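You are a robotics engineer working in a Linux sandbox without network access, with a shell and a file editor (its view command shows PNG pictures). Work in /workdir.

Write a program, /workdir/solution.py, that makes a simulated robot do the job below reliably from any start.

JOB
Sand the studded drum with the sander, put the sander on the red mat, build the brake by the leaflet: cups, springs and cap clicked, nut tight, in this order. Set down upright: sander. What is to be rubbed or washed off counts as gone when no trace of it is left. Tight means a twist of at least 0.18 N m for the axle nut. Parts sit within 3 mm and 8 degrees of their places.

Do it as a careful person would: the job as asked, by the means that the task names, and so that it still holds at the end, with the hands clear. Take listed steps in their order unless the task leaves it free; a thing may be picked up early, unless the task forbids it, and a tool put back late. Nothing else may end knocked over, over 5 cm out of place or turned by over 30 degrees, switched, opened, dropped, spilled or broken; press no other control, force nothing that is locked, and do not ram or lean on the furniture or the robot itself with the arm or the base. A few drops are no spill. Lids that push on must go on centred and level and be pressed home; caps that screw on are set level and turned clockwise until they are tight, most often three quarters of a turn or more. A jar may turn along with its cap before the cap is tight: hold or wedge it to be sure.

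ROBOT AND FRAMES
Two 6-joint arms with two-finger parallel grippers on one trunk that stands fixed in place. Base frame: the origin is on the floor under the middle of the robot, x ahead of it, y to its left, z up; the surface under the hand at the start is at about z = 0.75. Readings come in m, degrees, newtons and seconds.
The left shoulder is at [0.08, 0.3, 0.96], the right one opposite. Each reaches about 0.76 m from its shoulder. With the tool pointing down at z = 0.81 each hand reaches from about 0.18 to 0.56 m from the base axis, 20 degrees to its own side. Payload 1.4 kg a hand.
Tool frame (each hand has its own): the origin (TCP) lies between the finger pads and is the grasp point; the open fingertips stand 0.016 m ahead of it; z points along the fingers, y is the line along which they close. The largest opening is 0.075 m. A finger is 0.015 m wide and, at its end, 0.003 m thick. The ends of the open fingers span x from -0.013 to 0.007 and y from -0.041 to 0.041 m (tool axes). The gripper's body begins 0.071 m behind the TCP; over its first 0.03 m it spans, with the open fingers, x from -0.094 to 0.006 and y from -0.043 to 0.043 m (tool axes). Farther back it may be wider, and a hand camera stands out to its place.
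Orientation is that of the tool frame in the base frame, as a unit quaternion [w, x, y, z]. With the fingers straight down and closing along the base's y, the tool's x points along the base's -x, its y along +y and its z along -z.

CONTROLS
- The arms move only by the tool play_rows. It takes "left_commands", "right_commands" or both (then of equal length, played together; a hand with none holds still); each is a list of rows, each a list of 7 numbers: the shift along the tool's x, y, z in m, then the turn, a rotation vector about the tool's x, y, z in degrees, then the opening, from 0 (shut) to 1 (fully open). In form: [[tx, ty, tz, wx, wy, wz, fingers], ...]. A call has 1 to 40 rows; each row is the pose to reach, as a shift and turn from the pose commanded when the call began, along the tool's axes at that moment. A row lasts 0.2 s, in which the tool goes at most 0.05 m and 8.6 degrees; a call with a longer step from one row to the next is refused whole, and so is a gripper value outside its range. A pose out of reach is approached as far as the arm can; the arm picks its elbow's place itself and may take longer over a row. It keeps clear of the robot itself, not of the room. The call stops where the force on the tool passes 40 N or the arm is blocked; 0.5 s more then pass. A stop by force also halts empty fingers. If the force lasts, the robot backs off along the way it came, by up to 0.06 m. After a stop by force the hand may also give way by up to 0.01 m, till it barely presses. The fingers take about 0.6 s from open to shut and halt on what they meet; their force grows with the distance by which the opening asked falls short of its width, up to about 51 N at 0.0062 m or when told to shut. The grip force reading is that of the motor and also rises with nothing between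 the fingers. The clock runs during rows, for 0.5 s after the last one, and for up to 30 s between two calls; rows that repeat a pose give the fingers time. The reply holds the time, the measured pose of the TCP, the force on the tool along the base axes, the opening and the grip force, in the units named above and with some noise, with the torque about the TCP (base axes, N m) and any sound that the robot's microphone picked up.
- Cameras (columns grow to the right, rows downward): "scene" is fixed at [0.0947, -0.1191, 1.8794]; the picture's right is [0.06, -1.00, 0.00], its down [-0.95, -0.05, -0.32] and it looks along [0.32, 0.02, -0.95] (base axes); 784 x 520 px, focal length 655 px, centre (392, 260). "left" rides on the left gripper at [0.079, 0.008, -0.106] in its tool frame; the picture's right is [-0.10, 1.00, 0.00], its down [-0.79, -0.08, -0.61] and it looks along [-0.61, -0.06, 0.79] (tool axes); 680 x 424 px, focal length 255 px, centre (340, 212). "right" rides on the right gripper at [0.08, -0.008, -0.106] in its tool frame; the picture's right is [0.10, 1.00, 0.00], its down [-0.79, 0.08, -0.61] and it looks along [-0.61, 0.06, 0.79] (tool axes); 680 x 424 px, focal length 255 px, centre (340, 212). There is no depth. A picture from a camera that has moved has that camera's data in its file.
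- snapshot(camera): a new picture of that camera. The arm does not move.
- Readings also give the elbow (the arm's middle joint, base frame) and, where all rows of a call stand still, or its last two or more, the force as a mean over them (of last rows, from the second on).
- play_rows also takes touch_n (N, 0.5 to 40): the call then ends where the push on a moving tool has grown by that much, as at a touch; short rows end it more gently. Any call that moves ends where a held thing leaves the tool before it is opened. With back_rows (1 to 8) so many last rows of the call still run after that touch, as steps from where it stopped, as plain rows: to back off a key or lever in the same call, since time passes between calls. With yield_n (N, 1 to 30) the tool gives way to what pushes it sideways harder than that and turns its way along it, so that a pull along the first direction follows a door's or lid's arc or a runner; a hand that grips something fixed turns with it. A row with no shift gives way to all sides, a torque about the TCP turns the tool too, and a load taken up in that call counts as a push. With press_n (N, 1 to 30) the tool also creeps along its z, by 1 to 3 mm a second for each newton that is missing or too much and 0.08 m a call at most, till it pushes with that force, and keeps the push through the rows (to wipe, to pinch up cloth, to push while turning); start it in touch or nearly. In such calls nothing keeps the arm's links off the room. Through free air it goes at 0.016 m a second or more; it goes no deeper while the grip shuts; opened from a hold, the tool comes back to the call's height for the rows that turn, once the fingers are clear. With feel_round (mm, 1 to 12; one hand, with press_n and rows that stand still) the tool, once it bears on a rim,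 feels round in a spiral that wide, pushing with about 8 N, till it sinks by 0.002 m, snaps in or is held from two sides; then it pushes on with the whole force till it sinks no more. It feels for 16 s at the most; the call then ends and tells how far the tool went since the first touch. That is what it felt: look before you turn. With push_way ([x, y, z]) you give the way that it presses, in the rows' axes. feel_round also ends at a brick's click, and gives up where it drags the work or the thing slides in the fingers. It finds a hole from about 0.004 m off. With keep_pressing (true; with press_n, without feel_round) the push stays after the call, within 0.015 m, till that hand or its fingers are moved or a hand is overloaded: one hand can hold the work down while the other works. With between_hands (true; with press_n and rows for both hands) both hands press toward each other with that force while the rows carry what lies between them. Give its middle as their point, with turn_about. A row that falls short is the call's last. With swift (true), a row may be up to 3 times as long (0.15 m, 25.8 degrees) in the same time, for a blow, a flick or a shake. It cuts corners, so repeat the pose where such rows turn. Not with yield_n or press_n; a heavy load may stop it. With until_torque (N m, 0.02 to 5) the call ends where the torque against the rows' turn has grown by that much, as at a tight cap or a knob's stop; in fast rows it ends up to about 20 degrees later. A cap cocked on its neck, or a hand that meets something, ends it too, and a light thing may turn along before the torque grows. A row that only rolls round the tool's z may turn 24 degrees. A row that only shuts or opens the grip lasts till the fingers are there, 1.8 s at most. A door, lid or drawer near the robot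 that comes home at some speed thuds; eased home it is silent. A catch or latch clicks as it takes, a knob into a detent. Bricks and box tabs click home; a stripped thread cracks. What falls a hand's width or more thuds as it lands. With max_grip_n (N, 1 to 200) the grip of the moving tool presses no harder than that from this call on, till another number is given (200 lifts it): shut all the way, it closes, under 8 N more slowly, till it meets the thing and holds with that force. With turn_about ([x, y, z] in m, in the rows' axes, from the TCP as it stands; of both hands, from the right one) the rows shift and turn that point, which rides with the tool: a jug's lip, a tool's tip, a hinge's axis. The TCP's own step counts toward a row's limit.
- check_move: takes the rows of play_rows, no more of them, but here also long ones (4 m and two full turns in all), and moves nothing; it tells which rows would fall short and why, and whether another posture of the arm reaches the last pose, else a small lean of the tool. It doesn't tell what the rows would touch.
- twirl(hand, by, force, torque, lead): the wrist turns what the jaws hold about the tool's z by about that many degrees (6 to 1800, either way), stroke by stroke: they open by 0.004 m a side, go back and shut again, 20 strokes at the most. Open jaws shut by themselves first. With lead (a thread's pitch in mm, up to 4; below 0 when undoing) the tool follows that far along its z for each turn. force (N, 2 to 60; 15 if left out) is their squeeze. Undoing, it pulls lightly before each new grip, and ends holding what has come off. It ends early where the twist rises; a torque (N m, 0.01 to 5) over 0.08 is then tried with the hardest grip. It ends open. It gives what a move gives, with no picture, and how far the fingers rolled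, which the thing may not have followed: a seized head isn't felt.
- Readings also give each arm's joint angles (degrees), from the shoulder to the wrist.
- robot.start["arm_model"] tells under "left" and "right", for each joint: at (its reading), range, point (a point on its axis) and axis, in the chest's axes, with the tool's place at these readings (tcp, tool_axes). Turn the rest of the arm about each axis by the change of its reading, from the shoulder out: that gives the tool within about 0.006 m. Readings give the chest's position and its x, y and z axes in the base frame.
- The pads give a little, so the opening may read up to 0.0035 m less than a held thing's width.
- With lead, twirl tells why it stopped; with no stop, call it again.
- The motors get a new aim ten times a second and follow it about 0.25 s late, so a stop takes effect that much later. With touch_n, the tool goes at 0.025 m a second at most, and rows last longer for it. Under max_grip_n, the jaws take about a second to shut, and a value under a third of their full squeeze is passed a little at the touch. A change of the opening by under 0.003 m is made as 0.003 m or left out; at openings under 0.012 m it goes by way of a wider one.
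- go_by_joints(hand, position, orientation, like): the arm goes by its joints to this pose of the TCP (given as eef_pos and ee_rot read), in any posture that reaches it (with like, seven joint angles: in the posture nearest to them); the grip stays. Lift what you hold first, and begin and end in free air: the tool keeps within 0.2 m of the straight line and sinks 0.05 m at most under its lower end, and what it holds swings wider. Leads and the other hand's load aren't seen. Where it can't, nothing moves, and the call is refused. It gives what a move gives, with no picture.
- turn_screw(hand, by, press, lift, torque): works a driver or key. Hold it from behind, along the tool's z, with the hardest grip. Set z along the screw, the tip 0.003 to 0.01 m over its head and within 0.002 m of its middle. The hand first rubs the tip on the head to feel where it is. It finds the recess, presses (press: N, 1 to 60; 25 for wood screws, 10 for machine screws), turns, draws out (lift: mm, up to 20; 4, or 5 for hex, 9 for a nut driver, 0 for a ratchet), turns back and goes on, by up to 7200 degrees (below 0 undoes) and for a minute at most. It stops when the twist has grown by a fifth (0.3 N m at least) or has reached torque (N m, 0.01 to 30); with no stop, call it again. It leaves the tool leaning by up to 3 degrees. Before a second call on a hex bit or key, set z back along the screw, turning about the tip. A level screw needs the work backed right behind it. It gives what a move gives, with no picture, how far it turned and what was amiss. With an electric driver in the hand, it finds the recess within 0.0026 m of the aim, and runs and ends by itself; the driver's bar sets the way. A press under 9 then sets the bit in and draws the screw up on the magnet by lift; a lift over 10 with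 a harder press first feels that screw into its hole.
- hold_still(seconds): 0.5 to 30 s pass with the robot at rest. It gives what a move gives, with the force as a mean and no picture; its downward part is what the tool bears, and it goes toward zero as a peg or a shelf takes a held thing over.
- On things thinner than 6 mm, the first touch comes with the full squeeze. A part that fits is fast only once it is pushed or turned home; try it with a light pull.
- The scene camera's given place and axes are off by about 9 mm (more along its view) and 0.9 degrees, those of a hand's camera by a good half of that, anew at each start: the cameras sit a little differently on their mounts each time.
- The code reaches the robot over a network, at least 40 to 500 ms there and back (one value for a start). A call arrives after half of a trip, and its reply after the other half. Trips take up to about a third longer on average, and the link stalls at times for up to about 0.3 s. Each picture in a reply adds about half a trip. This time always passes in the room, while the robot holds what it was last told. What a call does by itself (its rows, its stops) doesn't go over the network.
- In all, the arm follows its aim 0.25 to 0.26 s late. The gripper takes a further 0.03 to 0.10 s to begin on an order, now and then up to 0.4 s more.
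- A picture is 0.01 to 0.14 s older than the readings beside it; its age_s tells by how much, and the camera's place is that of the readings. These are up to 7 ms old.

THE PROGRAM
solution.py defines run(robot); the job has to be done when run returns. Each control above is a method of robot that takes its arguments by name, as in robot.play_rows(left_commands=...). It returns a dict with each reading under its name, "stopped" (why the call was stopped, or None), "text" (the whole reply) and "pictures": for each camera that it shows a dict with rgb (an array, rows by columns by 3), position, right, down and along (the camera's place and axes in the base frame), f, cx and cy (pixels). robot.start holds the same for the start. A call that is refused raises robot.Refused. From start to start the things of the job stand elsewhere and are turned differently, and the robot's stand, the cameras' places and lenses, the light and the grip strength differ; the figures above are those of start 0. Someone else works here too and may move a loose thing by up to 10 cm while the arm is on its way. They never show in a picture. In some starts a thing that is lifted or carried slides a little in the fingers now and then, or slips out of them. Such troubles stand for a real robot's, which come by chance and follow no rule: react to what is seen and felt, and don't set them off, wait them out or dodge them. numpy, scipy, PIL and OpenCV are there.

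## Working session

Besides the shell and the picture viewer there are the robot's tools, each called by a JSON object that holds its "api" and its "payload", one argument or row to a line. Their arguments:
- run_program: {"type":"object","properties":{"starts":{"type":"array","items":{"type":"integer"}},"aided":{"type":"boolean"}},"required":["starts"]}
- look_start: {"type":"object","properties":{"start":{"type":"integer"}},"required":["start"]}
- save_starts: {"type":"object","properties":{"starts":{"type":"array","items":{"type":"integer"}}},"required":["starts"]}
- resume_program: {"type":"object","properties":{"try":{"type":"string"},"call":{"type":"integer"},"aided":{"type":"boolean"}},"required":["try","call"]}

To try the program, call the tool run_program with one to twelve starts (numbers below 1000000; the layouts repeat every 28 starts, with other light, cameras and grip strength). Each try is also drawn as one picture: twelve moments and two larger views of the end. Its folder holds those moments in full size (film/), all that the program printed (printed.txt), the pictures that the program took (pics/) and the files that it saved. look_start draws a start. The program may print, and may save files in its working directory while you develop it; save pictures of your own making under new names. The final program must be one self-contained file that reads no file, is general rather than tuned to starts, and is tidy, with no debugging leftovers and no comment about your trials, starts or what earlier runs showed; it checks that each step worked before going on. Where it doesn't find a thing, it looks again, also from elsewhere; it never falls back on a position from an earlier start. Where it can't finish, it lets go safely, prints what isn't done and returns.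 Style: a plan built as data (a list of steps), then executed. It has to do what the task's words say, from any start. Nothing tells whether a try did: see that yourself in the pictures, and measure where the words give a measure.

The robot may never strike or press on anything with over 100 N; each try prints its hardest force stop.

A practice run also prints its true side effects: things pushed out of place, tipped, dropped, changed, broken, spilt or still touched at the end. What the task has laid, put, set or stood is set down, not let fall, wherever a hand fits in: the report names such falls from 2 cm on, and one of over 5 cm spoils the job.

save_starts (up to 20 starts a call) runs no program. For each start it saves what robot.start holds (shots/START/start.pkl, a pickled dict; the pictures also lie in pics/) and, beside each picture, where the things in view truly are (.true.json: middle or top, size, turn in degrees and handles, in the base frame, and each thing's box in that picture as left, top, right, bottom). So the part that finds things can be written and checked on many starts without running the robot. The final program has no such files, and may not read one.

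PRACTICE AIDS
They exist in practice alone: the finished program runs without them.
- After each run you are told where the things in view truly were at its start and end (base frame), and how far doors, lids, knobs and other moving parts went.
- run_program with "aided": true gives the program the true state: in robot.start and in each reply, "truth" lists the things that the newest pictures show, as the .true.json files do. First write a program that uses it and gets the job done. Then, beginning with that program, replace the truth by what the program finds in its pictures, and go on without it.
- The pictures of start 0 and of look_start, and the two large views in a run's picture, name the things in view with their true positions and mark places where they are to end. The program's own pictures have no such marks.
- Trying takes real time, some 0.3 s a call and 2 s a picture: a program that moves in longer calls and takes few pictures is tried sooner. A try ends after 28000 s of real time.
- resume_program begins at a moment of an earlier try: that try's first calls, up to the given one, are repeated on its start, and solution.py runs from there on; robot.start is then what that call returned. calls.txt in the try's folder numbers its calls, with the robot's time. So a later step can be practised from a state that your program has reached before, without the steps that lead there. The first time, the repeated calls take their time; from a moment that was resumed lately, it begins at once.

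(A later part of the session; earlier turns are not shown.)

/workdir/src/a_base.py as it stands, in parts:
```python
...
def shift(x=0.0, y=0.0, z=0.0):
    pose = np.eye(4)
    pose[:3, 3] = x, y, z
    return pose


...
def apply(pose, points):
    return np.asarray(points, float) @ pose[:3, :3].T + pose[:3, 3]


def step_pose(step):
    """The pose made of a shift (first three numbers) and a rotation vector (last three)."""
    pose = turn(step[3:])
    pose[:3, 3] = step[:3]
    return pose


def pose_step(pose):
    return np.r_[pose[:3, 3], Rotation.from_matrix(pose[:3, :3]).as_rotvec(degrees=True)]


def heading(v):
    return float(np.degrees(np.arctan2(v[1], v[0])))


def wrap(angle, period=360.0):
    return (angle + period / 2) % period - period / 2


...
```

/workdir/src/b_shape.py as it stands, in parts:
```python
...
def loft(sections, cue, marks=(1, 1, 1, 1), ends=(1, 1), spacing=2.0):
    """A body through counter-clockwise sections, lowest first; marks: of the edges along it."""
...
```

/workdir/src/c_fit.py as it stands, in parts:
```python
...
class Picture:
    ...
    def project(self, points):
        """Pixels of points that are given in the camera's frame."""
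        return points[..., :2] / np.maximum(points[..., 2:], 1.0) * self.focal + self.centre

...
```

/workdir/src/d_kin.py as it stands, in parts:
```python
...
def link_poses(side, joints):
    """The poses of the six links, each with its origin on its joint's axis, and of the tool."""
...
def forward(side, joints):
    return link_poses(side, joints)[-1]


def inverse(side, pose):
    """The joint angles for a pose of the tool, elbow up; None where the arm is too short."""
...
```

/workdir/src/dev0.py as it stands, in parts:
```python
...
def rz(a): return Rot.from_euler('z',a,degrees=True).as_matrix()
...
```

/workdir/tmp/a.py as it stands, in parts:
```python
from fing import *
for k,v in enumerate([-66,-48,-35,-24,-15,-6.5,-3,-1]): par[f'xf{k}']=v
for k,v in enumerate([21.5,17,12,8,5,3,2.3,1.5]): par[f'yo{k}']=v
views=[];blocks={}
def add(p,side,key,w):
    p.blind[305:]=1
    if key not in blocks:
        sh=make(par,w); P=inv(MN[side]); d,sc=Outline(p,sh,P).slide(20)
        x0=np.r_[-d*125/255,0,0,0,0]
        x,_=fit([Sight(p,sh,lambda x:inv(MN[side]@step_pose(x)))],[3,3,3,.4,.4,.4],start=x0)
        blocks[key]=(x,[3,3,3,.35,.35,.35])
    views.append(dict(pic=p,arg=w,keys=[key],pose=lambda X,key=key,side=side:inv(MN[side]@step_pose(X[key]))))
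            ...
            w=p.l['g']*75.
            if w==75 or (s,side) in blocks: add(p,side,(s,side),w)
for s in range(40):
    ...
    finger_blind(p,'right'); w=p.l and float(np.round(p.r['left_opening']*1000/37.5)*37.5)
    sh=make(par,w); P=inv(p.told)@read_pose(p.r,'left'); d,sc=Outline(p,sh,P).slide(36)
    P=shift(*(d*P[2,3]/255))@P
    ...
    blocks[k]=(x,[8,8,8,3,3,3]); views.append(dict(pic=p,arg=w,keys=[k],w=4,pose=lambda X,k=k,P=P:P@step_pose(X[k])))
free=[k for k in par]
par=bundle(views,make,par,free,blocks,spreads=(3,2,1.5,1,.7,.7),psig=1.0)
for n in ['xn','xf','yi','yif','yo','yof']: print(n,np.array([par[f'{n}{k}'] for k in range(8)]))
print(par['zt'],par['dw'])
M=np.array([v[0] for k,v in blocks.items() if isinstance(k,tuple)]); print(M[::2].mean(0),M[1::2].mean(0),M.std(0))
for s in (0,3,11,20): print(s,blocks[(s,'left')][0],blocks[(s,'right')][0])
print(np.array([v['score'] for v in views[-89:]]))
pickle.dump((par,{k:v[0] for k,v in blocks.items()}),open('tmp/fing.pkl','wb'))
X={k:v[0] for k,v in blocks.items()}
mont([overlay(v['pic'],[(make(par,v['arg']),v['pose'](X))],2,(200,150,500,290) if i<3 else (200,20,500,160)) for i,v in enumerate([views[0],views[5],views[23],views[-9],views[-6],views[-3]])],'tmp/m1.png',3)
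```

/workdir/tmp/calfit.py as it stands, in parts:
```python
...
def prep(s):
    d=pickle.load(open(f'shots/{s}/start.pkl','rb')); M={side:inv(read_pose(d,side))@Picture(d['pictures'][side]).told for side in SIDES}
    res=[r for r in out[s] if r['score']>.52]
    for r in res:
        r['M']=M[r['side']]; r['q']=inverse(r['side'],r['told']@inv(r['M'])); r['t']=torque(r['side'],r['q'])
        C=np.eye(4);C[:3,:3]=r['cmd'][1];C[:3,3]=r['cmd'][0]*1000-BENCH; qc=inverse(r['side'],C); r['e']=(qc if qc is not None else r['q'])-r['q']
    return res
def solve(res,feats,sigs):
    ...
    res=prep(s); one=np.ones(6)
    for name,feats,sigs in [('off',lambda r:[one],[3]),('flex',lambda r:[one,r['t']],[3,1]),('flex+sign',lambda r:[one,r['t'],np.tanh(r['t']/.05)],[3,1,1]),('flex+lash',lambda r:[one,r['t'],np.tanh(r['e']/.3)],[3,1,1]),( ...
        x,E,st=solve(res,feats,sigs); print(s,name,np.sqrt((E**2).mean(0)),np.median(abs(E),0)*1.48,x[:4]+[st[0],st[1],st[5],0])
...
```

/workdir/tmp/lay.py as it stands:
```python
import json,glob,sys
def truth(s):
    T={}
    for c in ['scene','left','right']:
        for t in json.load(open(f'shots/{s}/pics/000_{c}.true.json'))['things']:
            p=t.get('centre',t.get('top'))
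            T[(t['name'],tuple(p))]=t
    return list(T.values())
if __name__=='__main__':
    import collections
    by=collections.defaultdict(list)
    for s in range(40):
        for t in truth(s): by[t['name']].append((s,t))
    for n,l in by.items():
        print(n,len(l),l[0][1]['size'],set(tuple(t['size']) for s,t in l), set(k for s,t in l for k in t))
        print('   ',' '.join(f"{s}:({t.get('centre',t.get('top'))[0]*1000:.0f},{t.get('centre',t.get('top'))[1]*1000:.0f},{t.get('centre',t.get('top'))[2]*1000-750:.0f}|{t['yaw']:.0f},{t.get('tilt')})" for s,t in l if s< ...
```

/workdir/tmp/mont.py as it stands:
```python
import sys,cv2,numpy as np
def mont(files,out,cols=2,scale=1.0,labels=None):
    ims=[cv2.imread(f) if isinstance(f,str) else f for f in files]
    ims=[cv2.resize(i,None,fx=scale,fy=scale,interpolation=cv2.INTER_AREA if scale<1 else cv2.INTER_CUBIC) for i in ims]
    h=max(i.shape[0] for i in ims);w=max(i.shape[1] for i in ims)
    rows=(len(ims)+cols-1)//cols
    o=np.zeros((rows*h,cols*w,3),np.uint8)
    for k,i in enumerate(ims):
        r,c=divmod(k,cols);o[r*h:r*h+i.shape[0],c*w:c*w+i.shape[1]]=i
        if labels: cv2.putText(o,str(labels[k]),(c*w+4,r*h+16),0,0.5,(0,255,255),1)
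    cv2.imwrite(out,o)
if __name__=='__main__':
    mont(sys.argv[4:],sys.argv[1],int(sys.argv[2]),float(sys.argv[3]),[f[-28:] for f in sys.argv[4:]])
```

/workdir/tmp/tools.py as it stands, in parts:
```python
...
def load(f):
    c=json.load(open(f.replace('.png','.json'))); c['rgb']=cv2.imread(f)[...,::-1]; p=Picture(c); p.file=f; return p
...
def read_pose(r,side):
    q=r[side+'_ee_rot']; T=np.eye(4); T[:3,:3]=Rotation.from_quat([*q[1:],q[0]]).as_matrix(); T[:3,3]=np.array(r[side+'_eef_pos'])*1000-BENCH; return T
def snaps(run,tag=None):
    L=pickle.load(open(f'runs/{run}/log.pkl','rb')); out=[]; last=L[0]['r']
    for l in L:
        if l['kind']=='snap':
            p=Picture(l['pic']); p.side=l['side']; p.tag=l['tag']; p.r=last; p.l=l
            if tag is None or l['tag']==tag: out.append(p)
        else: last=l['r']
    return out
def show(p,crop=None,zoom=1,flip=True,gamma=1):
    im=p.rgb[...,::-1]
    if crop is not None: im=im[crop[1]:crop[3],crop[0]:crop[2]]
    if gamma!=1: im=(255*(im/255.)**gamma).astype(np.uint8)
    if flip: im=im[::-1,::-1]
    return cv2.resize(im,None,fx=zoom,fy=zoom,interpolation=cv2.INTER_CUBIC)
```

View /workdir/tmp/m1.png

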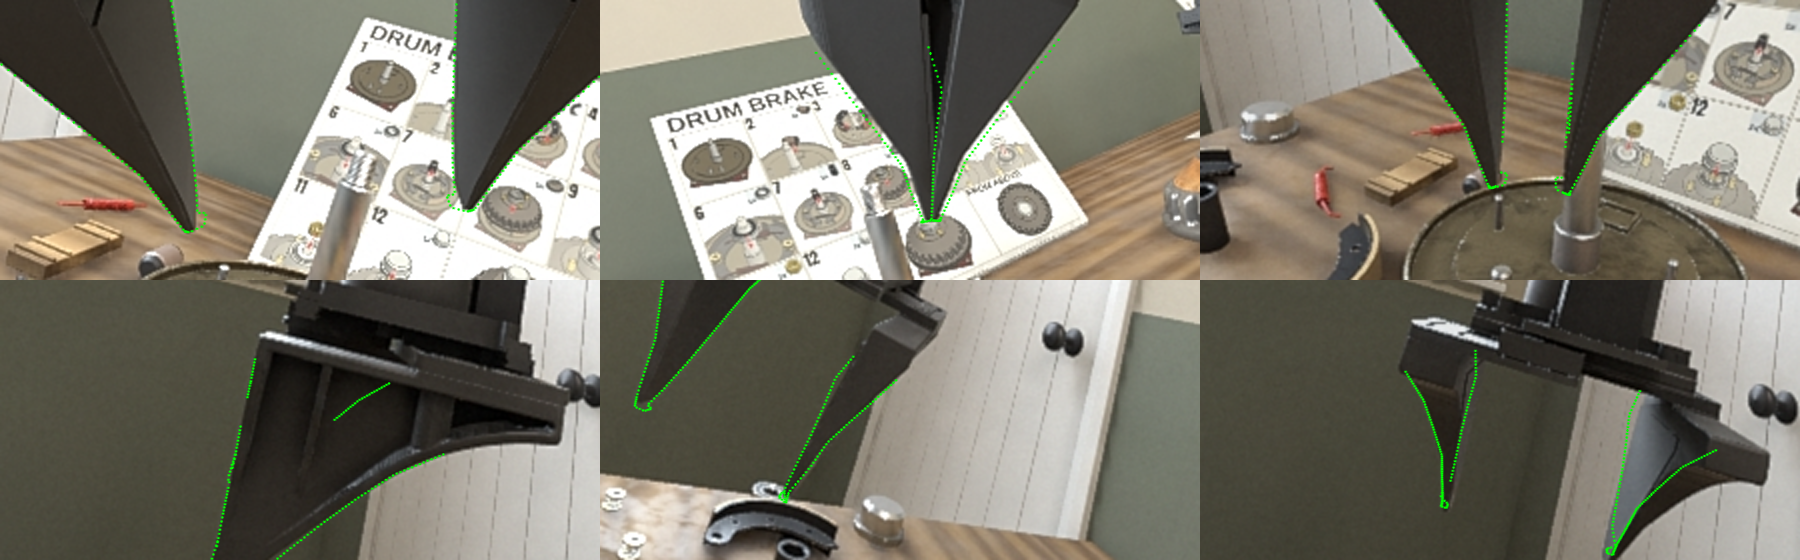

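```bash
cd /workdir; export OMP_NUM_THREADS=1; cat > tmp/fing.py <<'E'
from ba import *
ZS=[-50,-40,-28,-16,-4,6,13,15,16]
def table(p):
    T=[]
    for k,z in enumerate(ZS):
        u=(16-z)/66
        xn=p['xn']+p['xns']*u; xf=p['xf']+p['xfs']*u+p['xfq']*u**4
        yi=p['yi']+p['yis']*u; yif=p['yi']+p['yifs']*u
        yo=p[f'yo{min(k,6)}']; yof=p['yo6']+(yo-p['yo6'])*p['fo']/10
        c={15:.35,16:1}.get(z,0)
        T.append((z+p['dz']*(z>0),xn-c*p['cx'],xf+c*p['cx'],yi+c*p['cy'],yif+c*p['cy'],yo-c*p['co'],yof-c*p['co']))
    return np.array(T)
def make(p,w):
    out=None
    for s in (1,-1):
        sec=[]
        for z,xn,xf,yi,yif,yo,yof in table(p):
            q=[(x,s*(y+w/2),z) for x,y in [(xf,yif),(xn,yi),(xn,yo),(xf,yof)]]
            sec.append(q if s>0 else q[::-1])
        f=loft(sec,BLACK,ends=(0,1),spacing=1.5); out=f if out is None else out+f
    return out
par=dict(xn=6.5,xns=0,xf=-1,xfs=-52,xfq=-8,yi=0,yis=2,yifs=2.5,fo=7,dz=0,cx=1.5,cy=.3,co=.7,**{f'yo{k}':v for k,v in enumerate([20,16.5,11.5,7.5,4.8,3,2.2])})
MN={'left':step_pose(np.array([79.65,7.67,-105.5,-28.45,-31.37,91.77])),'right':step_pose(np.array([79.6,-7.65,-106.05,-30.58,-27.71,81.09]))}
E
python - <<'E'
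s=open('/workdir/tmp/a.py').read()
s=s.replace("for k,v in enumerate([-66,-48,-35,-24,-15,-6.5,-3,-1]): par[f'xf{k}']=v\nfor k,v in enumerate([21.5,17,12,8,5,3,2.3,1.5]): par[f'yo{k}']=v\n","")
s=s.replace("[3,3,3,.35,.35,.35]","[3,3,4,.35,.35,.35]").replace("spreads=(3,2,1.5,1,.7,.7),psig=1.0","spreads=(5,4,3,3,2,2,1.5,1,.7,.7),psig=3.0")
s=s.replace("free=[k for k in par]","free=[k for k in par if k not in('cx','cy','co')]")
s=s.replace("for n in ['xn','xf','yi','yif','yo','yof']: print(n,np.array([par[f'{n}{k}'] for k in range(8)]))\nprint(par['zt'],par['dw'])","print(table(par))")
open('/workdir/tmp/a.py','w').write(s)
E
time python tmp/a.py
```

```text
5 [0.81 1.2 ]
4 [0.82 0.85]
3 [0.82 0.7 ]
3 [0.82 0.69]
2 [0.81 0.57]
2 [0.81 0.57]
1.5 [0.8  0.51]
1 [0.78 0.47]
0.7 [0.73 0.37]
0.7 [0.73 0.34]
[[-50.     7.15 -62.45  -0.89   2.61  22.02  22.26]
 [-40.     7.08 -51.72  -0.74   2.23  17.87  18.06]
 [-28.     7.   -40.51  -0.57   1.77  12.92  13.05]
 [-16.     6.92 -30.44  -0.39   1.31   7.91   7.97]
 [ -4.     6.83 -21.    -0.21   0.85   5.62   5.65]
 [  2.59   6.76 -13.32  -0.06   0.47   4.56   4.57]
 [  9.59   6.72  -7.99   0.04   0.2    3.39   3.39]
 [ 11.59   6.18  -5.94   0.17   0.23   3.14   3.14]
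 [ 12.59   5.2   -4.2    0.38   0.38   2.69   2.69]]
[ 0.37  1.1  -3.64 -0.03 -0.01 -0.03] [ 0.47  2.08 -3.3  -0.05 -0.06 -0.07] [2.92 3.44 5.2  0.2  0.18 0.28]
0 [ 2.67  3.19 -5.   -0.46  0.05 -0.52] [  3.34  -3.81 -11.3    0.11  -0.04  -0.35]
3 [-3.05  7.57  3.15  0.58  0.13 -0.04] [ 1.25  6.74  2.8  -0.12 -0.36 -0.03]
11 [ 0.9   2.5  -5.88 -0.02  0.18  0.28] [-0.02  5.64 -8.89 -0.11 -0.33 -0.03]
20 [-7.44  0.43  0.11 -0.2   0.19 -0.08] [-0.36  5.81  2.23  0.04 -0.17  0.1 ]
[0.68 0.82 0.83 0.83 0.81 0.83 0.8  0.81 0.78 0.84 0.77 0.81 0.77 0.81 0.82 0.81 0.74 0.82 0.81 0.81 0.83 0.82 0.81 0.81 0.81 0.83 0.83 0.84 0.8  0.82 0.82 0.83 0.76 0.79 0.76 0.79 0.76 0.81 0.79
 0.8  0.81 0.78 0.81 0.79 0.77 0.73 0.74 0.8  0.81 0.81 0.82 0.81 0.8  0.83 0.76 0.81 0.72 0.84 0.83 0.83 0.81 0.81 0.78 0.8  0.77 0.81 0.81 0.8  0.75 0.82 0.82 0.74 0.78 0.83 0.77 0.81 0.83 0.83
 0.8  0.82 0.7  0.79 0.71 0.68 0.66 0.65 0.46 0.34 0.69]
real	0m16.662s
user	0m15.570s
sys	0m1.103s
```

View /workdir/tmp/m1.png

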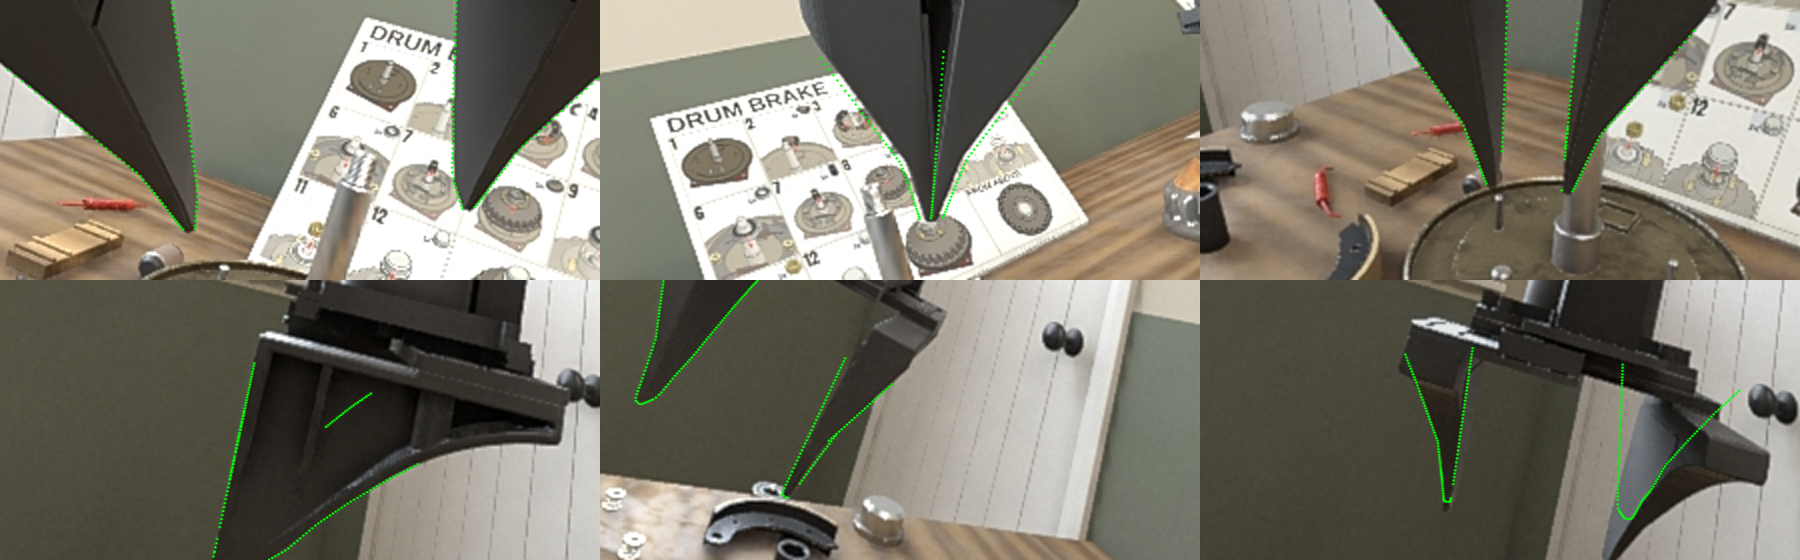

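```bash
cd /workdir; export OMP_NUM_THREADS=1; python - <<'E'
s=open('/workdir/tmp/a.py').read()
s=s.replace("if w==75 or (s,side) in blocks:","if w>0 and (w==75 or (s,side) in blocks):")
s=s.replace("    sh=make(par,w); P=inv(p.told)","    if w==0 or k==6: continue\n    sh=make(par,w); P=inv(p.told)")
s=s.replace("('cx','cy','co')","('dz',)").replace("spreads=(5,4,3,3,2,2,1.5,1,.7,.7)","spreads=(3,2,2,1.5,1,1,.7,.7)").replace("print(np.array([v['score'] for v in views[-89:]]))","print(np.array([v['score'] for v in views[-9:]]),rnd(par))")
s=s.replace("views[5],views[23],views[-9],views[-6],views[-3]","views[2],views[23],views[-5],views[-3],views[-1]")
open('/workdir/tmp/a.py','w').write(s)
s=open('/workdir/tmp/fing.py').read()
s=s.replace("xn=6.5,xns=0,xf=-1,xfs=-52,xfq=-8","xn=5.9,xns=0.4,xf=-6,xfs=-52,xfq=-8").replace("[20,16.5,11.5,7.5,4.8,3,2.2]","[23,19.5,14.5,9.5,6.3,4.5,3.4]")
open('/workdir/tmp/fing.py','w').write(s)
E
time python tmp/a.py
```

```text
3 [0.82 0.51]
2 [0.82 0.39]
2 [0.82 0.38]
1.5 [0.81 0.34]
1 [0.8  0.29]
1 [0.8  0.29]
0.7 [0.79 0.27]
0.7 [0.79 0.27]
[[-50.     6.87 -54.41   3.53   2.82  22.38  24.12]
 [-40.     6.77 -49.72   2.98   2.38  18.28  19.66]
 [-28.     6.65 -41.58   2.31   1.84  13.4   14.34]
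 [-16.     6.53 -31.69   1.64   1.3    8.31   8.79]
 [ -4.     6.42 -20.88   0.97   0.76   5.88   6.14]
 [  6.     6.32 -11.56   0.42   0.31   4.29   4.41]
 [ 13.     6.25  -4.99   0.03  -0.     2.98   2.98]
 [ 15.     4.96  -1.84   1.11   1.1    2.45   2.45]
 [ 16.     2.6    1.45   3.28   3.28   1.45   1.45]]
[ 0.36  0.8  -2.78 -0.02  0.01 -0.05] [ 0.42  1.77 -2.48 -0.05 -0.04 -0.05] [2.93 3.42 5.2  0.21 0.18 0.27]
0 [ 2.77  2.87 -4.19 -0.47  0.03 -0.51] [  3.21  -3.94 -10.45   0.21   0.    -0.34]
3 [-3.12  7.24  4.    0.57  0.17 -0.07] [ 1.36  6.42  3.61 -0.13 -0.41  0.  ]
11 [ 1.22  2.29 -5.04  0.04  0.08  0.33] [-0.51  5.35 -8.18 -0.13 -0.17 -0.12]
20 [-7.39  0.14  1.   -0.17  0.18 -0.09] [-0.76  5.49  3.05  0.03 -0.03  0.04]
[0.83 0.83 0.8  0.82 0.55 0.72 0.74 0.34 0.69] {'xn': 6.22, 'xns': 0.65, 'xf': -2.17, 'xfs': -62.01, 'xfq': 9.77, 'yi': -0.14, 'yis': 3.67, 'yifs': 2.96, 'fo': 10.9, 'dz': 0.0, 'cx': 3.61, 'cy': 3.42, 'co': 1.54, 'yo0': 22.38, 'yo1': 18.28, 'yo2': 13.4, 'yo3': 8.31, 'yo4': 5.88, 'yo5': 4.29, 'yo6': 2.98}
real	0m13.231s
user	0m12.237s
sys	0m0.997s
```

View /workdir/tmp/m1.png

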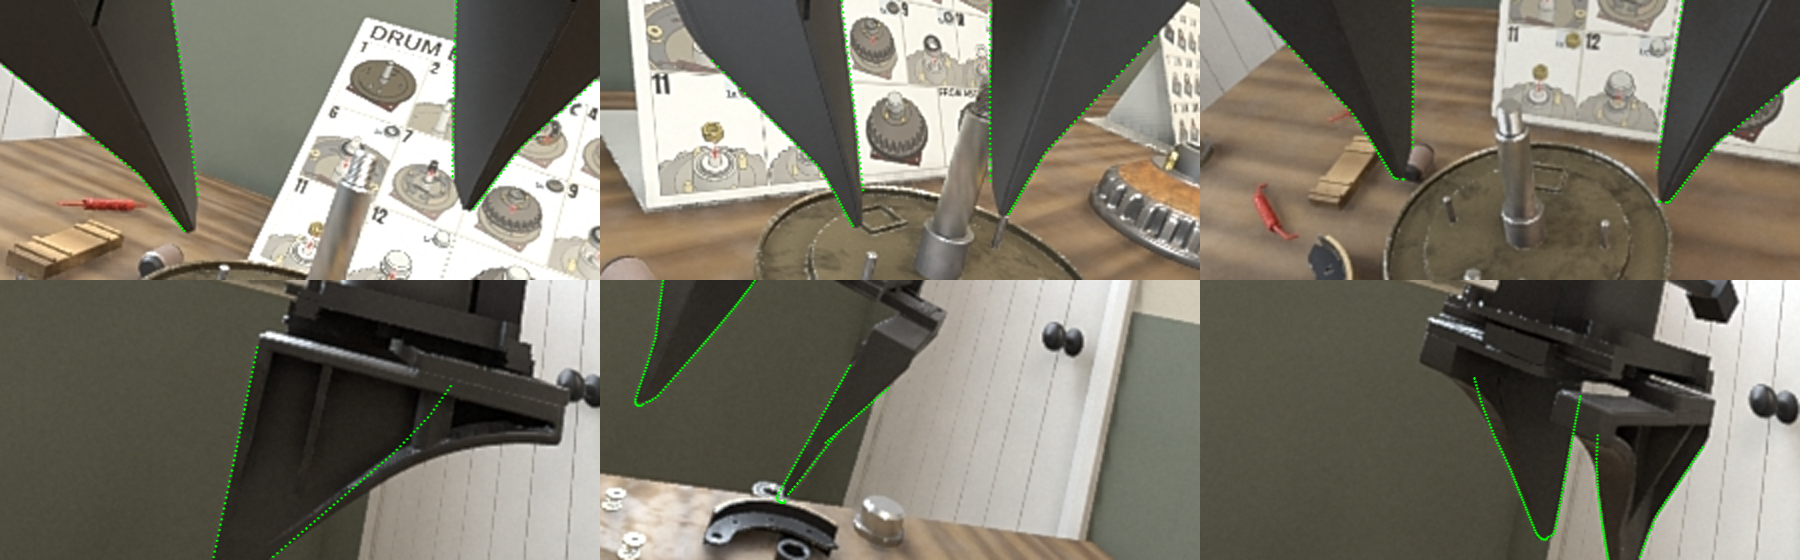

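```bash
cd /workdir; export OMP_NUM_THREADS=1; python - <<'E'
s=open('/workdir/tmp/a.py').read()
s=s.replace("('dz',)","('cx','cy','co','xfq')").replace("w==0 or k==6","w==0 or k in(5,6)")
open('/workdir/tmp/a.py','w').write(s)
s=open('/workdir/tmp/fing.py').read()
s=s.replace("z+p['dz']*(z>0)","z+p['dz']").replace("xfs=-52,xfq=-8","xfs=-54,xfq=-5").replace("xf=-6","xf=-2").replace("cx=1.5,cy=.3,co=.7","cx=2,cy=.5,co=.9").replace("[23,19.5,14.5,9.5,6.3,4.5,3.4]","[22,18,13,8.3,5.8,4.2,2.9]").replace("yis=2,yifs=2.5,fo=7","yis=3.5,yifs=3,fo=9")
open('/workdir/tmp/fing.py','w').write(s)
E
time python tmp/a.py
```

```text
3 [0.82 0.57]
2 [0.82 0.4 ]
2 [0.82 0.4 ]
1.5 [0.81 0.36]
1 [0.81 0.33]
1 [0.81 0.33]
0.7 [0.79 0.31]
0.7 [0.79 0.31]
[[-49.04   6.33 -67.12   3.26   2.88  23.26  23.62]
 [-39.04   6.3  -56.21   2.78   2.45  19.17  19.46]
 [-27.04   6.28 -44.42   2.19   1.94  14.22  14.41]
 [-15.04   6.25 -33.51   1.61   1.42   8.96   9.07]
 [ -3.04   6.22 -23.09   1.03   0.91   6.03   6.08]
 [  6.96   6.2  -14.55   0.54   0.48   4.47   4.49]
 [ 13.96   6.19  -8.6    0.2    0.18   3.21   3.21]
 [ 15.96   5.48  -6.21   0.28   0.27   2.9    2.9 ]
 [ 16.96   4.18  -4.06   0.56   0.56   2.31   2.31]]
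[ 0.54 -0.54 -0.21  0.06 -0.05 -0.02] [ 0.29  0.43  0.14  0.04 -0.01 -0.06] [2.95 3.46 5.2  0.2  0.17 0.28]
0 [ 2.83  1.57 -1.57 -0.36  0.02 -0.52] [ 3.13 -5.47 -7.94  0.18  0.01 -0.36]
3 [-3.    5.97  6.62  0.7   0.13 -0.06] [ 1.28  5.11  6.24 -0.01 -0.39  0.01]
11 [ 1.29  0.89 -2.45  0.09  0.07  0.34] [-0.57  4.05 -5.53 -0.02 -0.16 -0.11]
20 [-7.27 -1.27  3.54 -0.13  0.15 -0.08] [-0.86  4.17  5.64  0.13 -0.01  0.04]
[0.82 0.83 0.83 0.8  0.82 0.62 0.73 0.77 0.74] {'xn': 6.18, 'xns': 0.15, 'xf': -6.06, 'xfs': -56.06, 'xfq': -5.0, 'yi': 0.06, 'yis': 3.2, 'yifs': 2.82, 'fo': 10.18, 'dz': 0.96, 'cx': 2.0, 'cy': 0.5, 'co': 0.9, 'yo0': 23.26, 'yo1': 19.17, 'yo2': 14.22, 'yo3': 8.96, 'yo4': 6.03, 'yo5': 4.47, 'yo6': 3.21}
real	0m12.523s
user	0m11.533s
sys	0m1.001s
```

```bash
cd /workdir; export OMP_NUM_THREADS=1; cat > tmp/a.py <<'E'
from calfit import *
from fing import MN
fp,MM=pickle.load(open('tmp/fing.pkl','rb'))
def solve2(s,res,feats,sigs,msig=.4,scale=1.0):
    st=np.median([pose_step(r['told']@r['P']) for r in res],0); nf=len(sigs); n=6+6*nf
    F=[np.array(feats(r)) for r in res]
    x=np.zeros(5+2*n); sig=np.r_[50,50,10,3,2,np.tile(np.r_[[msig]*3,[.2]*3,np.repeat(sigs,6)],2)]
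    def err(r,f,g,m,dq):
        T=shift(st[0]+g[0],st[1]+g[1],g[3])@rz(st[5]+g[2]); P=r['P'].copy(); P[:3,3]*=1+g[4]/100*scale
        cam=forward(r['side'],r['q']+dq)@MN[r['side']]@step_pose(MM[(s,r['side'])])@step_pose(m)
        return pose_step(shift(0,0,-60)@inv(P)@inv(cam)@T@shift(0,0,60))
    S=np.array([.6,.6,.6,.25,.25,.25])
    for it in range(6):
        H=np.diag(sig**-2.); b=-x/sig**2; E=[]
        for r,f in zip(res,F):
            o=5+n*(r['side']=='right'); y=x[o:o+n]; v=np.r_[x[:5],y[:6],(y[6:].reshape(nf,6)*f).sum(0)]
            fn=lambda v:err(r,f,v[:5],v[5:11],v[11:])
            e=fn(v); J0=np.array([(fn(v+d*1e-3)-e)/1e-3 for d in np.eye(17)]).T
            J=np.zeros((6,len(x))); J[:,:5]=J0[:,:5]; J[:,o:o+6]=J0[:,5:11]; J[:,o+6:o+n]=np.concatenate([J0[:,11:]*k for k in f],1)
            w=1/S**2/(1+((e/S)**2).sum()/20 if it>1 else 1); H+=J.T@(J*w[:,None]); b-=J.T@(w*e); E.append(e)
        x+=np.linalg.solve(H,b)
    return x,np.array(E),st
one=np.ones(6)
for s in out:
    res=prep(s)
    for name,feats,sigs in [('off',lambda r:[one],[3]),('flex+lash',lambda r:[one,r['t'],np.tanh(r['e']/.3)],[3,1,1]),('flex+lash+gain',lambda r:[one,r['t'],np.tanh(r['e']/.3),np.radians(r['q']-[0,30,90,40,90,0])],[3,1,1,2]),('flex+lash+gain+sign',lambda r:[one,r['t'],np.tanh(r['e']/.3),np.radians(r['q']-[0,30,90,40,90,0]),np.tanh(r['t']/.05)],[3,1,1,2,1])]:
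        x,E,st=solve2(s,res,feats,sigs); print(s,name,np.median(abs(E),0)*1.48,x[:5]+[st[0],st[1],st[5],0,0])
        if name in('flex+lash+gain',):
            for y in x[5:].reshape(2,-1,6): print('    ',*y.round(1))
E
time python tmp/a.py
```

```text
0 off [0.45 1.03 0.68 0.16 0.24 0.22] [544.64  27.45   1.34  -0.74  -2.17]
0 flex+lash [0.41 0.58 0.43 0.2  0.23 0.17] [544.59  27.35   1.21   1.18  -2.43]
0 flex+lash+gain [0.39 0.61 0.42 0.16 0.18 0.17] [547.17  27.13   1.21  -0.16  -1.71]
     [-0.4  0.3  0.3  0.1 -0.   0.2] [-0.4  0.6 -1.2  1.   2.2  2.1] [ 0.  -0.   0.2  0.5  0.4  0. ] [-0.2 -0.1 -0.  -0.  -0.  -0.1] [0.2 1.1 0.8 0.7 0.3 0. ]
     [ 0.4 -0.3 -0.5  0.2 -0.  -0.4] [ 0.7 -0.4 -0.3 -1.5 -0.2 -6.9] [ 0.   0.1  0.1 -0.4 -0.1  0.1] [-0.2 -0.  -0.  -0.  -0.1 -0. ] [0.4 0.9 1.  0.3 0.2 0.1]
0 flex+lash+gain+sign [0.37 0.58 0.41 0.17 0.18 0.18] [547.2   26.96   1.22  -0.19  -1.7 ]
3 off [0.55 0.96 0.41 0.14 0.11 0.14] [492.37 227.43   1.34   2.94  -2.69]
3 flex+lash [0.43 0.55 0.33 0.14 0.12 0.12] [490.55 226.64   1.33   3.43  -2.71]
3 flex+lash+gain [0.37 0.54 0.37 0.17 0.13 0.12] [493.3  224.97   1.07   2.49  -1.9 ]
     [-0.5  0.3  0.4  0.1 -0.1  0.2] [-1.1 -0.9 -0.7  1.4 -0.4  2.4] [0.  0.1 0.  0.4 0.6 0.2] [-0.  -0.  -0.  -0.   0.1 -0. ] [0.1 0.1 0.8 0.7 0.  0. ]
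     [ 0.1 -0.2 -0.2  0.1 -0.  -0.1] [ 0.  -0.6  0.7 -0.9  0.1 -3.8] [ 0.   0.  -0.  -0.4 -0.4  0.1] [-0.1 -0.   0.   0.   0.  -0. ] [ 0.8  0.5  0.4  0.1 -0.3  0.1]
3 flex+lash+gain+sign [0.35 0.51 0.38 0.14 0.1  0.14] [493.46 224.82   1.04   2.37  -1.78]
20 off [0.65 0.93 0.5  0.17 0.17 0.2 ] [493.24 -68.15   1.55   3.25  -2.61]
20 flex+lash [0.46 0.57 0.27 0.15 0.16 0.15] [494.45 -64.99   1.79   3.57  -2.48]
20 flex+lash+gain [0.39 0.51 0.35 0.19 0.21 0.14] [495.28 -63.03   1.92   3.31  -2.28]
     [ 0.1  0.2  0.2 -0.1  0.2  0.1] [-2.  -0.4  1.3  2.4  0.6 -1.3] [ 0.  -0.  -0.   0.3  0.5  0.2] [-0.2 -0.1 -0.  -0.  -0.  -0. ] [0.3 0.6 0.3 0.4 0.2 0.1]
     [-0.  -0.2 -0.4 -0.2 -0.1 -0.1] [ 2.3  0.8 -1.7 -0.3  0.9 -0.6] [0.  0.  0.  0.  0.5 0.1] [-0.2 -0.  -0.  -0.  -0.  -0.1] [-0.1 -0.2  0.2  0.1  0.4  0.2]
20 flex+lash+gain+sign [0.35 0.52 0.3  0.18 0.18 0.14] [494.95 -63.07   1.94   3.23  -2.24]
11 off [0.37 0.69 0.43 0.16 0.16 0.2 ] [510.48  27.24   0.87  -1.31  -2.31]
11 flex+lash [0.33 0.37 0.4  0.13 0.18 0.18] [509.03  29.45   1.06   0.64  -2.46]
11 flex+lash+gain [0.28 0.4  0.36 0.14 0.18 0.16] [510.68  29.36   1.04  -0.66  -1.88]
     [ 0.1  0.1  0.   0.1  0.1 -0. ] [-1.4 -0.8  0.5 -2.7  0.1  1.7] [ 0.   0.1  0.   0.5 -0.5  0.1] [-0.2 -0.  -0.  -0.  -0.  -0. ] [ 0.2  0.5  0.5  0.5 -0.2 -0.1]
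     [-0.1 -0.1 -0.3  0.  -0.1 -0. ] [ 0.9  0.2 -0.4 -4.1  1.1  1.1] [0.  0.  0.  0.1 0.1 0.1] [-0.1 -0.  -0.  -0.  -0.1 -0. ] [0.5 0.7 0.7 0.5 0.5 0.2]
11 flex+lash+gain+sign [0.32 0.43 0.36 0.13 0.18 0.17] [510.62  29.31   1.04  -0.68  -1.85]
real	0m14.387s
user	0m14.323s
sys	0m0.056s
```

```bash
cd /workdir; export OMP_NUM_THREADS=1; cat > tmp/a.py <<'E'
from tools import *
from lay import truth
import collections
for s in range(28):
    T={}
    for k in (s,s+28):
        if k<40:
            for t in truth(k): T[(t['name'],tuple(t.get('centre',t.get('top'))))]=t
    o=[]
    for (n,p),t in sorted(T.items()):
        p=np.array(p)*1000; dl=np.hypot(p[0]-60,p[1]-300); dr=np.hypot(p[0]-60,p[1]+300)
        n=n.split()[-1][:4]
        if n=='drum': o.append(f'drum R{dr:.0f}/L{dl:.0f}')
        elif n=='wash': P=p[:2]+rz(t['yaw']+90)[:2,:2]@[183,23]; o.append(f'PL L{np.hypot(*(P-[60,300])):.0f}/R{np.hypot(*(P-[60,-300])):.0f}')
        elif min(dl,dr)>600: o.append(f"{n} {'L' if dl<dr else 'R'}{min(dl,dr):.0f}"+(f"/y{wrap(t['yaw']-heading(p[:2]-[60,300]),180):.0f}t{t['tilt']}" if n in('spri','cyli','shoe') else ''))
        elif n=='spri': o.append(f"(spr {dl:.0f} y{wrap(t['yaw']-heading(p[:2]-[60,300]),180):.0f}t{t['tilt']})")
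    print(s,len(T),', '.join(o))
E
python tmp/a.py
```

```text
0 16 PL L569/R577, (spr 496 y59t72), spri L665/y-28t72, drum R468/L815
1 16 PL L545/R605, (spr 554 y20t72), spri L680/y-39t72, drum R517/L703
2 17 PL L433/R563, (spr 366 y-7t72), (spr 410 y-1t72), drum R430/L587
3 17 PL L448/R671, (spr 537 y-5t72), (spr 577 y-34t72), drum R507/L561
4 16 PL L571/R675, cap L713, (spr 594 y-13t72), spri L623/y-76t72, drum R485/L750
5 17 PL L569/R577, cap L652, (spr 531 y-81t0), (spr 600 y67t72), drum R514/L810
6 16 PL L478/R599, (spr 431 y60t72), (spr 535 y88t0), drum R478/L674
7 16 PL L545/R605, cap L669, (spr 526 y-87t0), (spr 586 y-87t0), tube R624, drum R487/L760
8 16 PL L526/R535, cap L650, (spr 551 y71t72), (spr 554 y-8t72), drum R458/L763, cyli L713/y27t0
9 17 PL L526/R535, (spr 489 y-60t72), (spr 525 y-12t72), drum R452/L727, cyli L698/y-46t0
10 17 PL L500/R566, cap L709, (spr 426 y-52t72), (spr 544 y-17t72), drum R481/L688
11 16 PL L526/R535, cap L637, (spr 537 y10t72), (spr 574 y-89t72), drum R403/L708
12 16 PL L500/R566, (spr 443 y-43t72), drum R462/L654, cyli L602/y-84t0
13 16 PL L433/R563, cap L602, (spr 368 y-2t72), (spr 530 y83t72), drum R405/L607
14 16 PL L524/R636, (spr 525 y88t0), (spr 585 y88t0), drum R488/L745, cyli L648/y-28t0
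15 16 PL L478/R599, (spr 475 y88t0), (spr 562 y80t72), drum R460/L647, bear L630
16 16 PL L545/R605, cap L629, (spr 533 y27t72), spri L645/y-77t72, drum R467/L683, cyli L733/y-3t0
17 16 PL L596/R552, (spr 569 y-49t72), spri L640/y-63t72, drum R567/L889
18 16 PL L460/R634, (spr 490 y-7t72), (spr 540 y83t0), drum R459/L597
19 16 PL L545/R605, cap L679, (spr 526 y-87t0), (spr 550 y1t72), drum R483/L709
20 16 PL L588/R485, cap L658, (spr 552 y-19t72), (spr 564 y-71t0), drum R422/L762
21 16 PL L524/R636, (spr 525 y88t0), spri L725/y-3t72, drum R509/L693, cyli L736/y9t0
22 16 PL L403/R796, (spr 380 y-90t0), (spr 466 y-30t72), drum R761/L618
23 16 PL L478/R599, (spr 454 y42t72), (spr 563 y-71t72), drum R457/L640
24 16 PL L545/R605, cap L603, (spr 570 y-25t72), (spr 599 y48t72), drum R508/L676
25 16 PL L508/R669, cap L651, (spr 508 y-1t72), spri L653/y79t72, tube L627, drum R479/L646
26 16 PL L569/R577, (spr 531 y-81t0), spri L620/y-19t72, drum R506/L781, cyli L721/y-48t0
27 16 PL L571/R675, (spr 443 y83t72), spri L645/y71t72, tube R646, drum R528/L723
```

```bash
cd /workdir; export OMP_NUM_THREADS=1; cat > tmp/a.py <<'E'
from tools import *
T={'sander':[367,-126,18],'bearing':[388,-208,6],'nut':[465,-121,6],'washer':[365,-15,13]}
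ims=[]
for n,t in T.items():
    for p in snaps('008_start0',n):
        c=p.project(apply(inv(p.told),t)).astype(int)+[0,12]
        r=70 if n=='sander' else 50
        ims.append(show(p,(c[0]-r,c[1]-r,c[0]+r,c[1]+r),140/r))
mont(ims,'tmp/m1.png',6)
E
python tmp/a.py
```

```text
(no output)
```

View /workdir/tmp/m1.png

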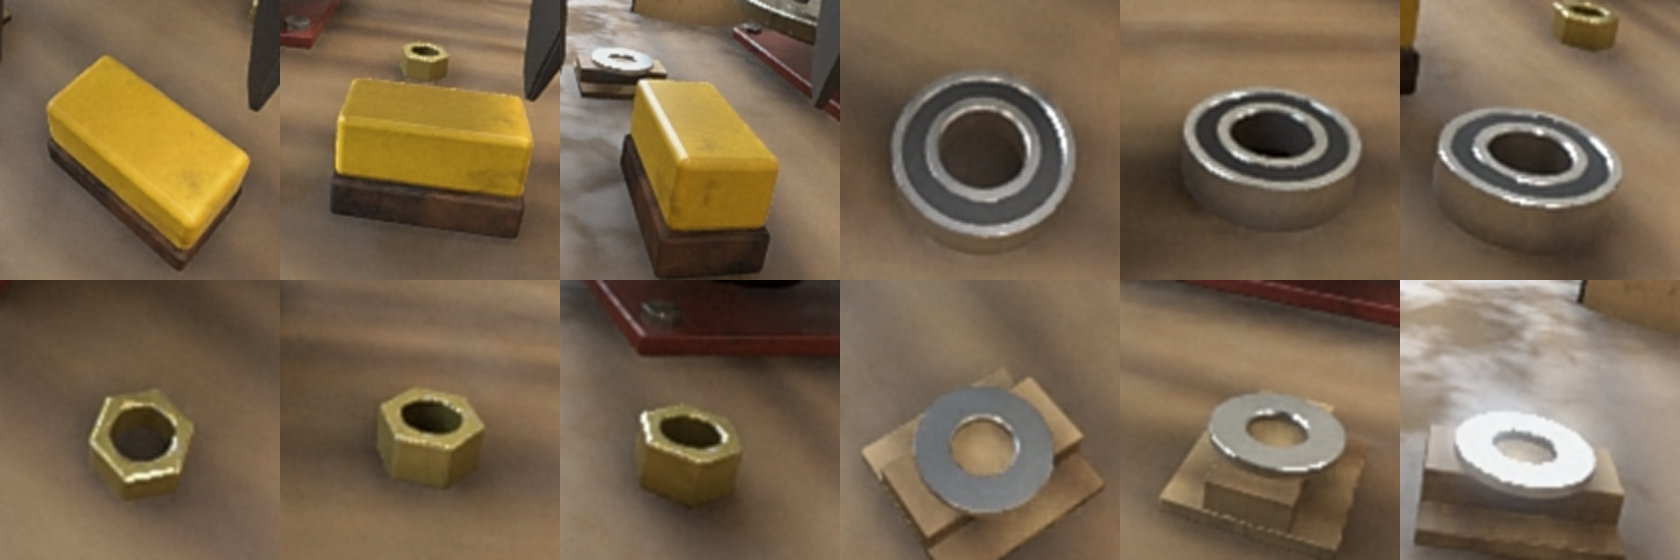

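```bash
cd /workdir; export OMP_NUM_THREADS=1; cat > tmp/a.py <<'E'
from tools import *
T={'044':([465,161,14],110),'047':([465,161,14],110),'051':([464,366,14],110),'053':([464,366,14],110),'063':([555,267,5],80),'065':([555,267,5],80),'057':([343,332,6],35),'059':([343,332,6],35),'069':([629,152,13],50),'072':([601,418,15],65),'075':([601,418,15],65),'025':([629,152,13],45)}
ims=[]
for n,(t,r) in T.items():
    p=load(f'runs/005_start0/pics/{n}_left.png')
    c=p.project(apply(inv(p.told),t)).astype(int)+[-4,-10]; c=np.clip(c,r,p.size-r)
    ims.append(show(p,(c[0]-r,c[1]-r,c[0]+r,c[1]+r),200/r,gamma=.8))
mont(ims,'tmp/m1.png',4)
E
python tmp/a.py
```

```text
(no output)
```

View /workdir/tmp/m1.png

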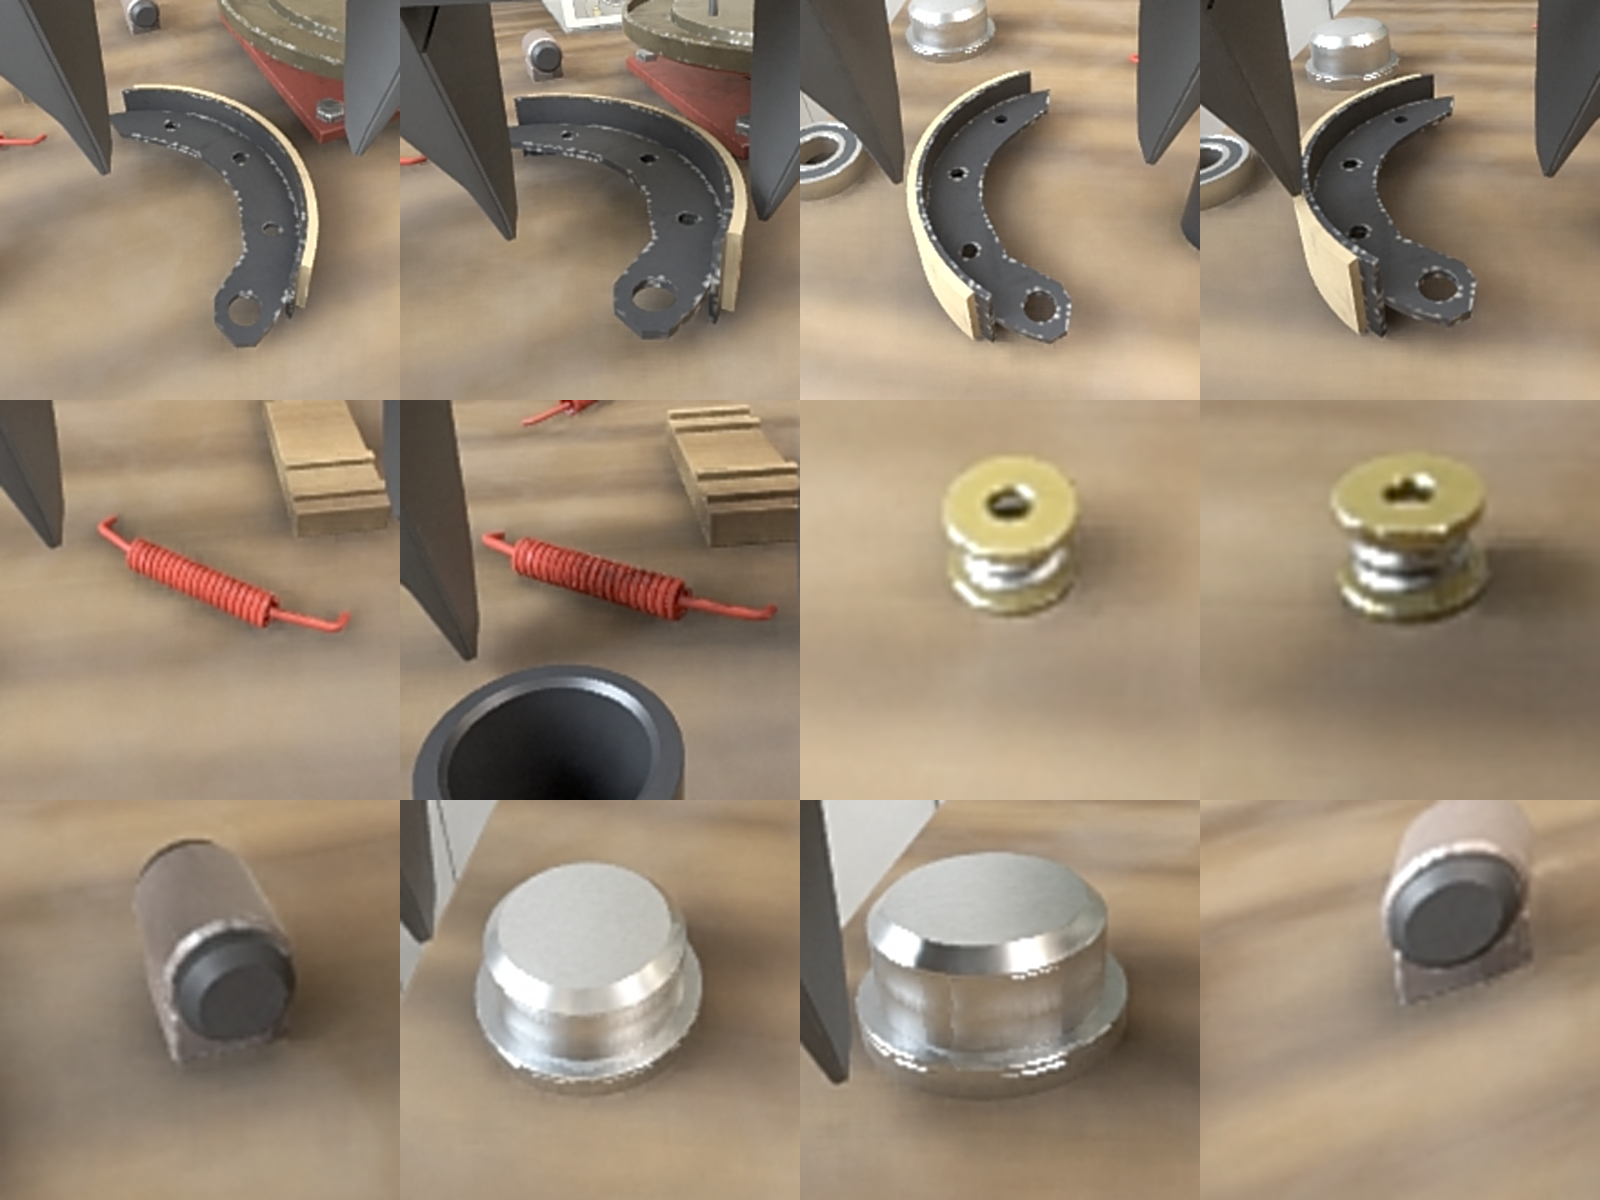

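```bash
cd /workdir; export OMP_NUM_THREADS=1; cat > tmp/a.py <<'E'
from tools import *
def axes(side,q):
    Ls=link_poses(side,q); s=SIDES[side]
    ax=np.array([-s*Ls[0][:3,2],Ls[1][:3,1],Ls[2][:3,1],Ls[3][:3,1],-s*Ls[4][:3,0],-s*Ls[5][:3,2]])
    return ax,np.array([L[:3,3] for L in Ls[:6]]),Ls[6]
for run in ['006_start0','007_start0','007_start3','007_start11']:
    L=pickle.load(open(f'runs/{run}/log.pkl','rb'))
    E=[];T=[]
    for l in L:
        if l['kind']!='go' or l['r']['stopped']: continue
        side=l['side']; r=l['r']; q=inverse(side,read_pose(r,side))
        C=np.eye(4);C[:3,:3]=l['R'];C[:3,3]=l['p']*1000-BENCH; qc=inverse(side,C)
        if q is None or qc is None or abs(qc-q).max()>3: continue
        ax,pt,tool=axes(side,q)
        tau=ax@np.array(r[side+'_wrist_torque'])+np.einsum('ij,ij->i',ax,np.cross((tool[:3,3]-pt)/1000,r[side+'_ft_force']))
        E.append(qc-q);T.append(tau)
    E=np.array(E);T=np.array(T); print(run,len(E))
    k=(E*T).sum(0)/(E*E).sum(0); print(' k Nm/deg',k,'resid deg',(T/k-E).std(0),'E',E.std(0))
    A=np.c_[E,np.ones(len(E))]; print(np.linalg.lstsq(A,T,rcond=None)[0].T) if run=='007_start0' else 0
print(L[3]['r'].keys())
E
python tmp/a.py
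```

```text
006_start0 81
 k Nm/deg [-0.31  0.   -0.92  0.17  0.02 -0.07] resid deg [  0.66 230.32   0.75   3.67   3.46   0.52] E [0.29 0.73 0.45 0.47 0.47 0.5 ]
007_start0 137
 k Nm/deg [-0.56  0.01 -0.76  0.52  0.07 -0.06] resid deg [ 0.5  85.07  0.94  1.11  1.5   1.32] E [0.24 0.85 0.77 0.65 0.45 0.52]
[[-0.32 -0.02  0.1   0.12 -0.16 -0.    0.01]
 [-0.27 -0.14 -0.48  0.02  0.01 -0.06  0.06]
 [-0.64  0.19 -0.7  -0.    0.11 -0.22  0.02]
 [-0.34  0.29 -0.39  0.01  0.01 -0.17  0.04]
 [ 0.09  0.   -0.03 -0.03  0.03  0.01 -0.  ]
 [ 0.04  0.    0.02  0.02 -0.02 -0.06  0.01]]
007_start3 146
 k Nm/deg [-0.41 -0.04 -0.81  0.44  0.04 -0.08] resid deg [ 0.89 12.38  0.81  1.22  2.8   1.02] E [0.22 0.8  0.77 0.73 0.5  0.44]
007_start11 143
 k Nm/deg [-0.36 -0.11 -0.79  0.51  0.01 -0.07] resid deg [ 0.84  4.36  0.79  0.93 14.85  1.1 ] E [0.2  0.73 0.72 0.6  0.46 0.37]
dict_keys(['stopped', 'clock', 'left_eef_pos', 'left_ee_rot', 'left_ft_force', 'left_wrist_torque', 'left_opening', 'left_grip_force', 'left_joint angles', 'left_elbow', 'right_eef_pos', 'right_ee_rot', 'right_ft_force', 'right_wrist_torque', 'right_opening', 'right_grip_force', 'right_joint angles', 'right_elbow', "left joints allow a turn about the tool's z of", 'chest position', 'chest axes', 'truth'])
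```

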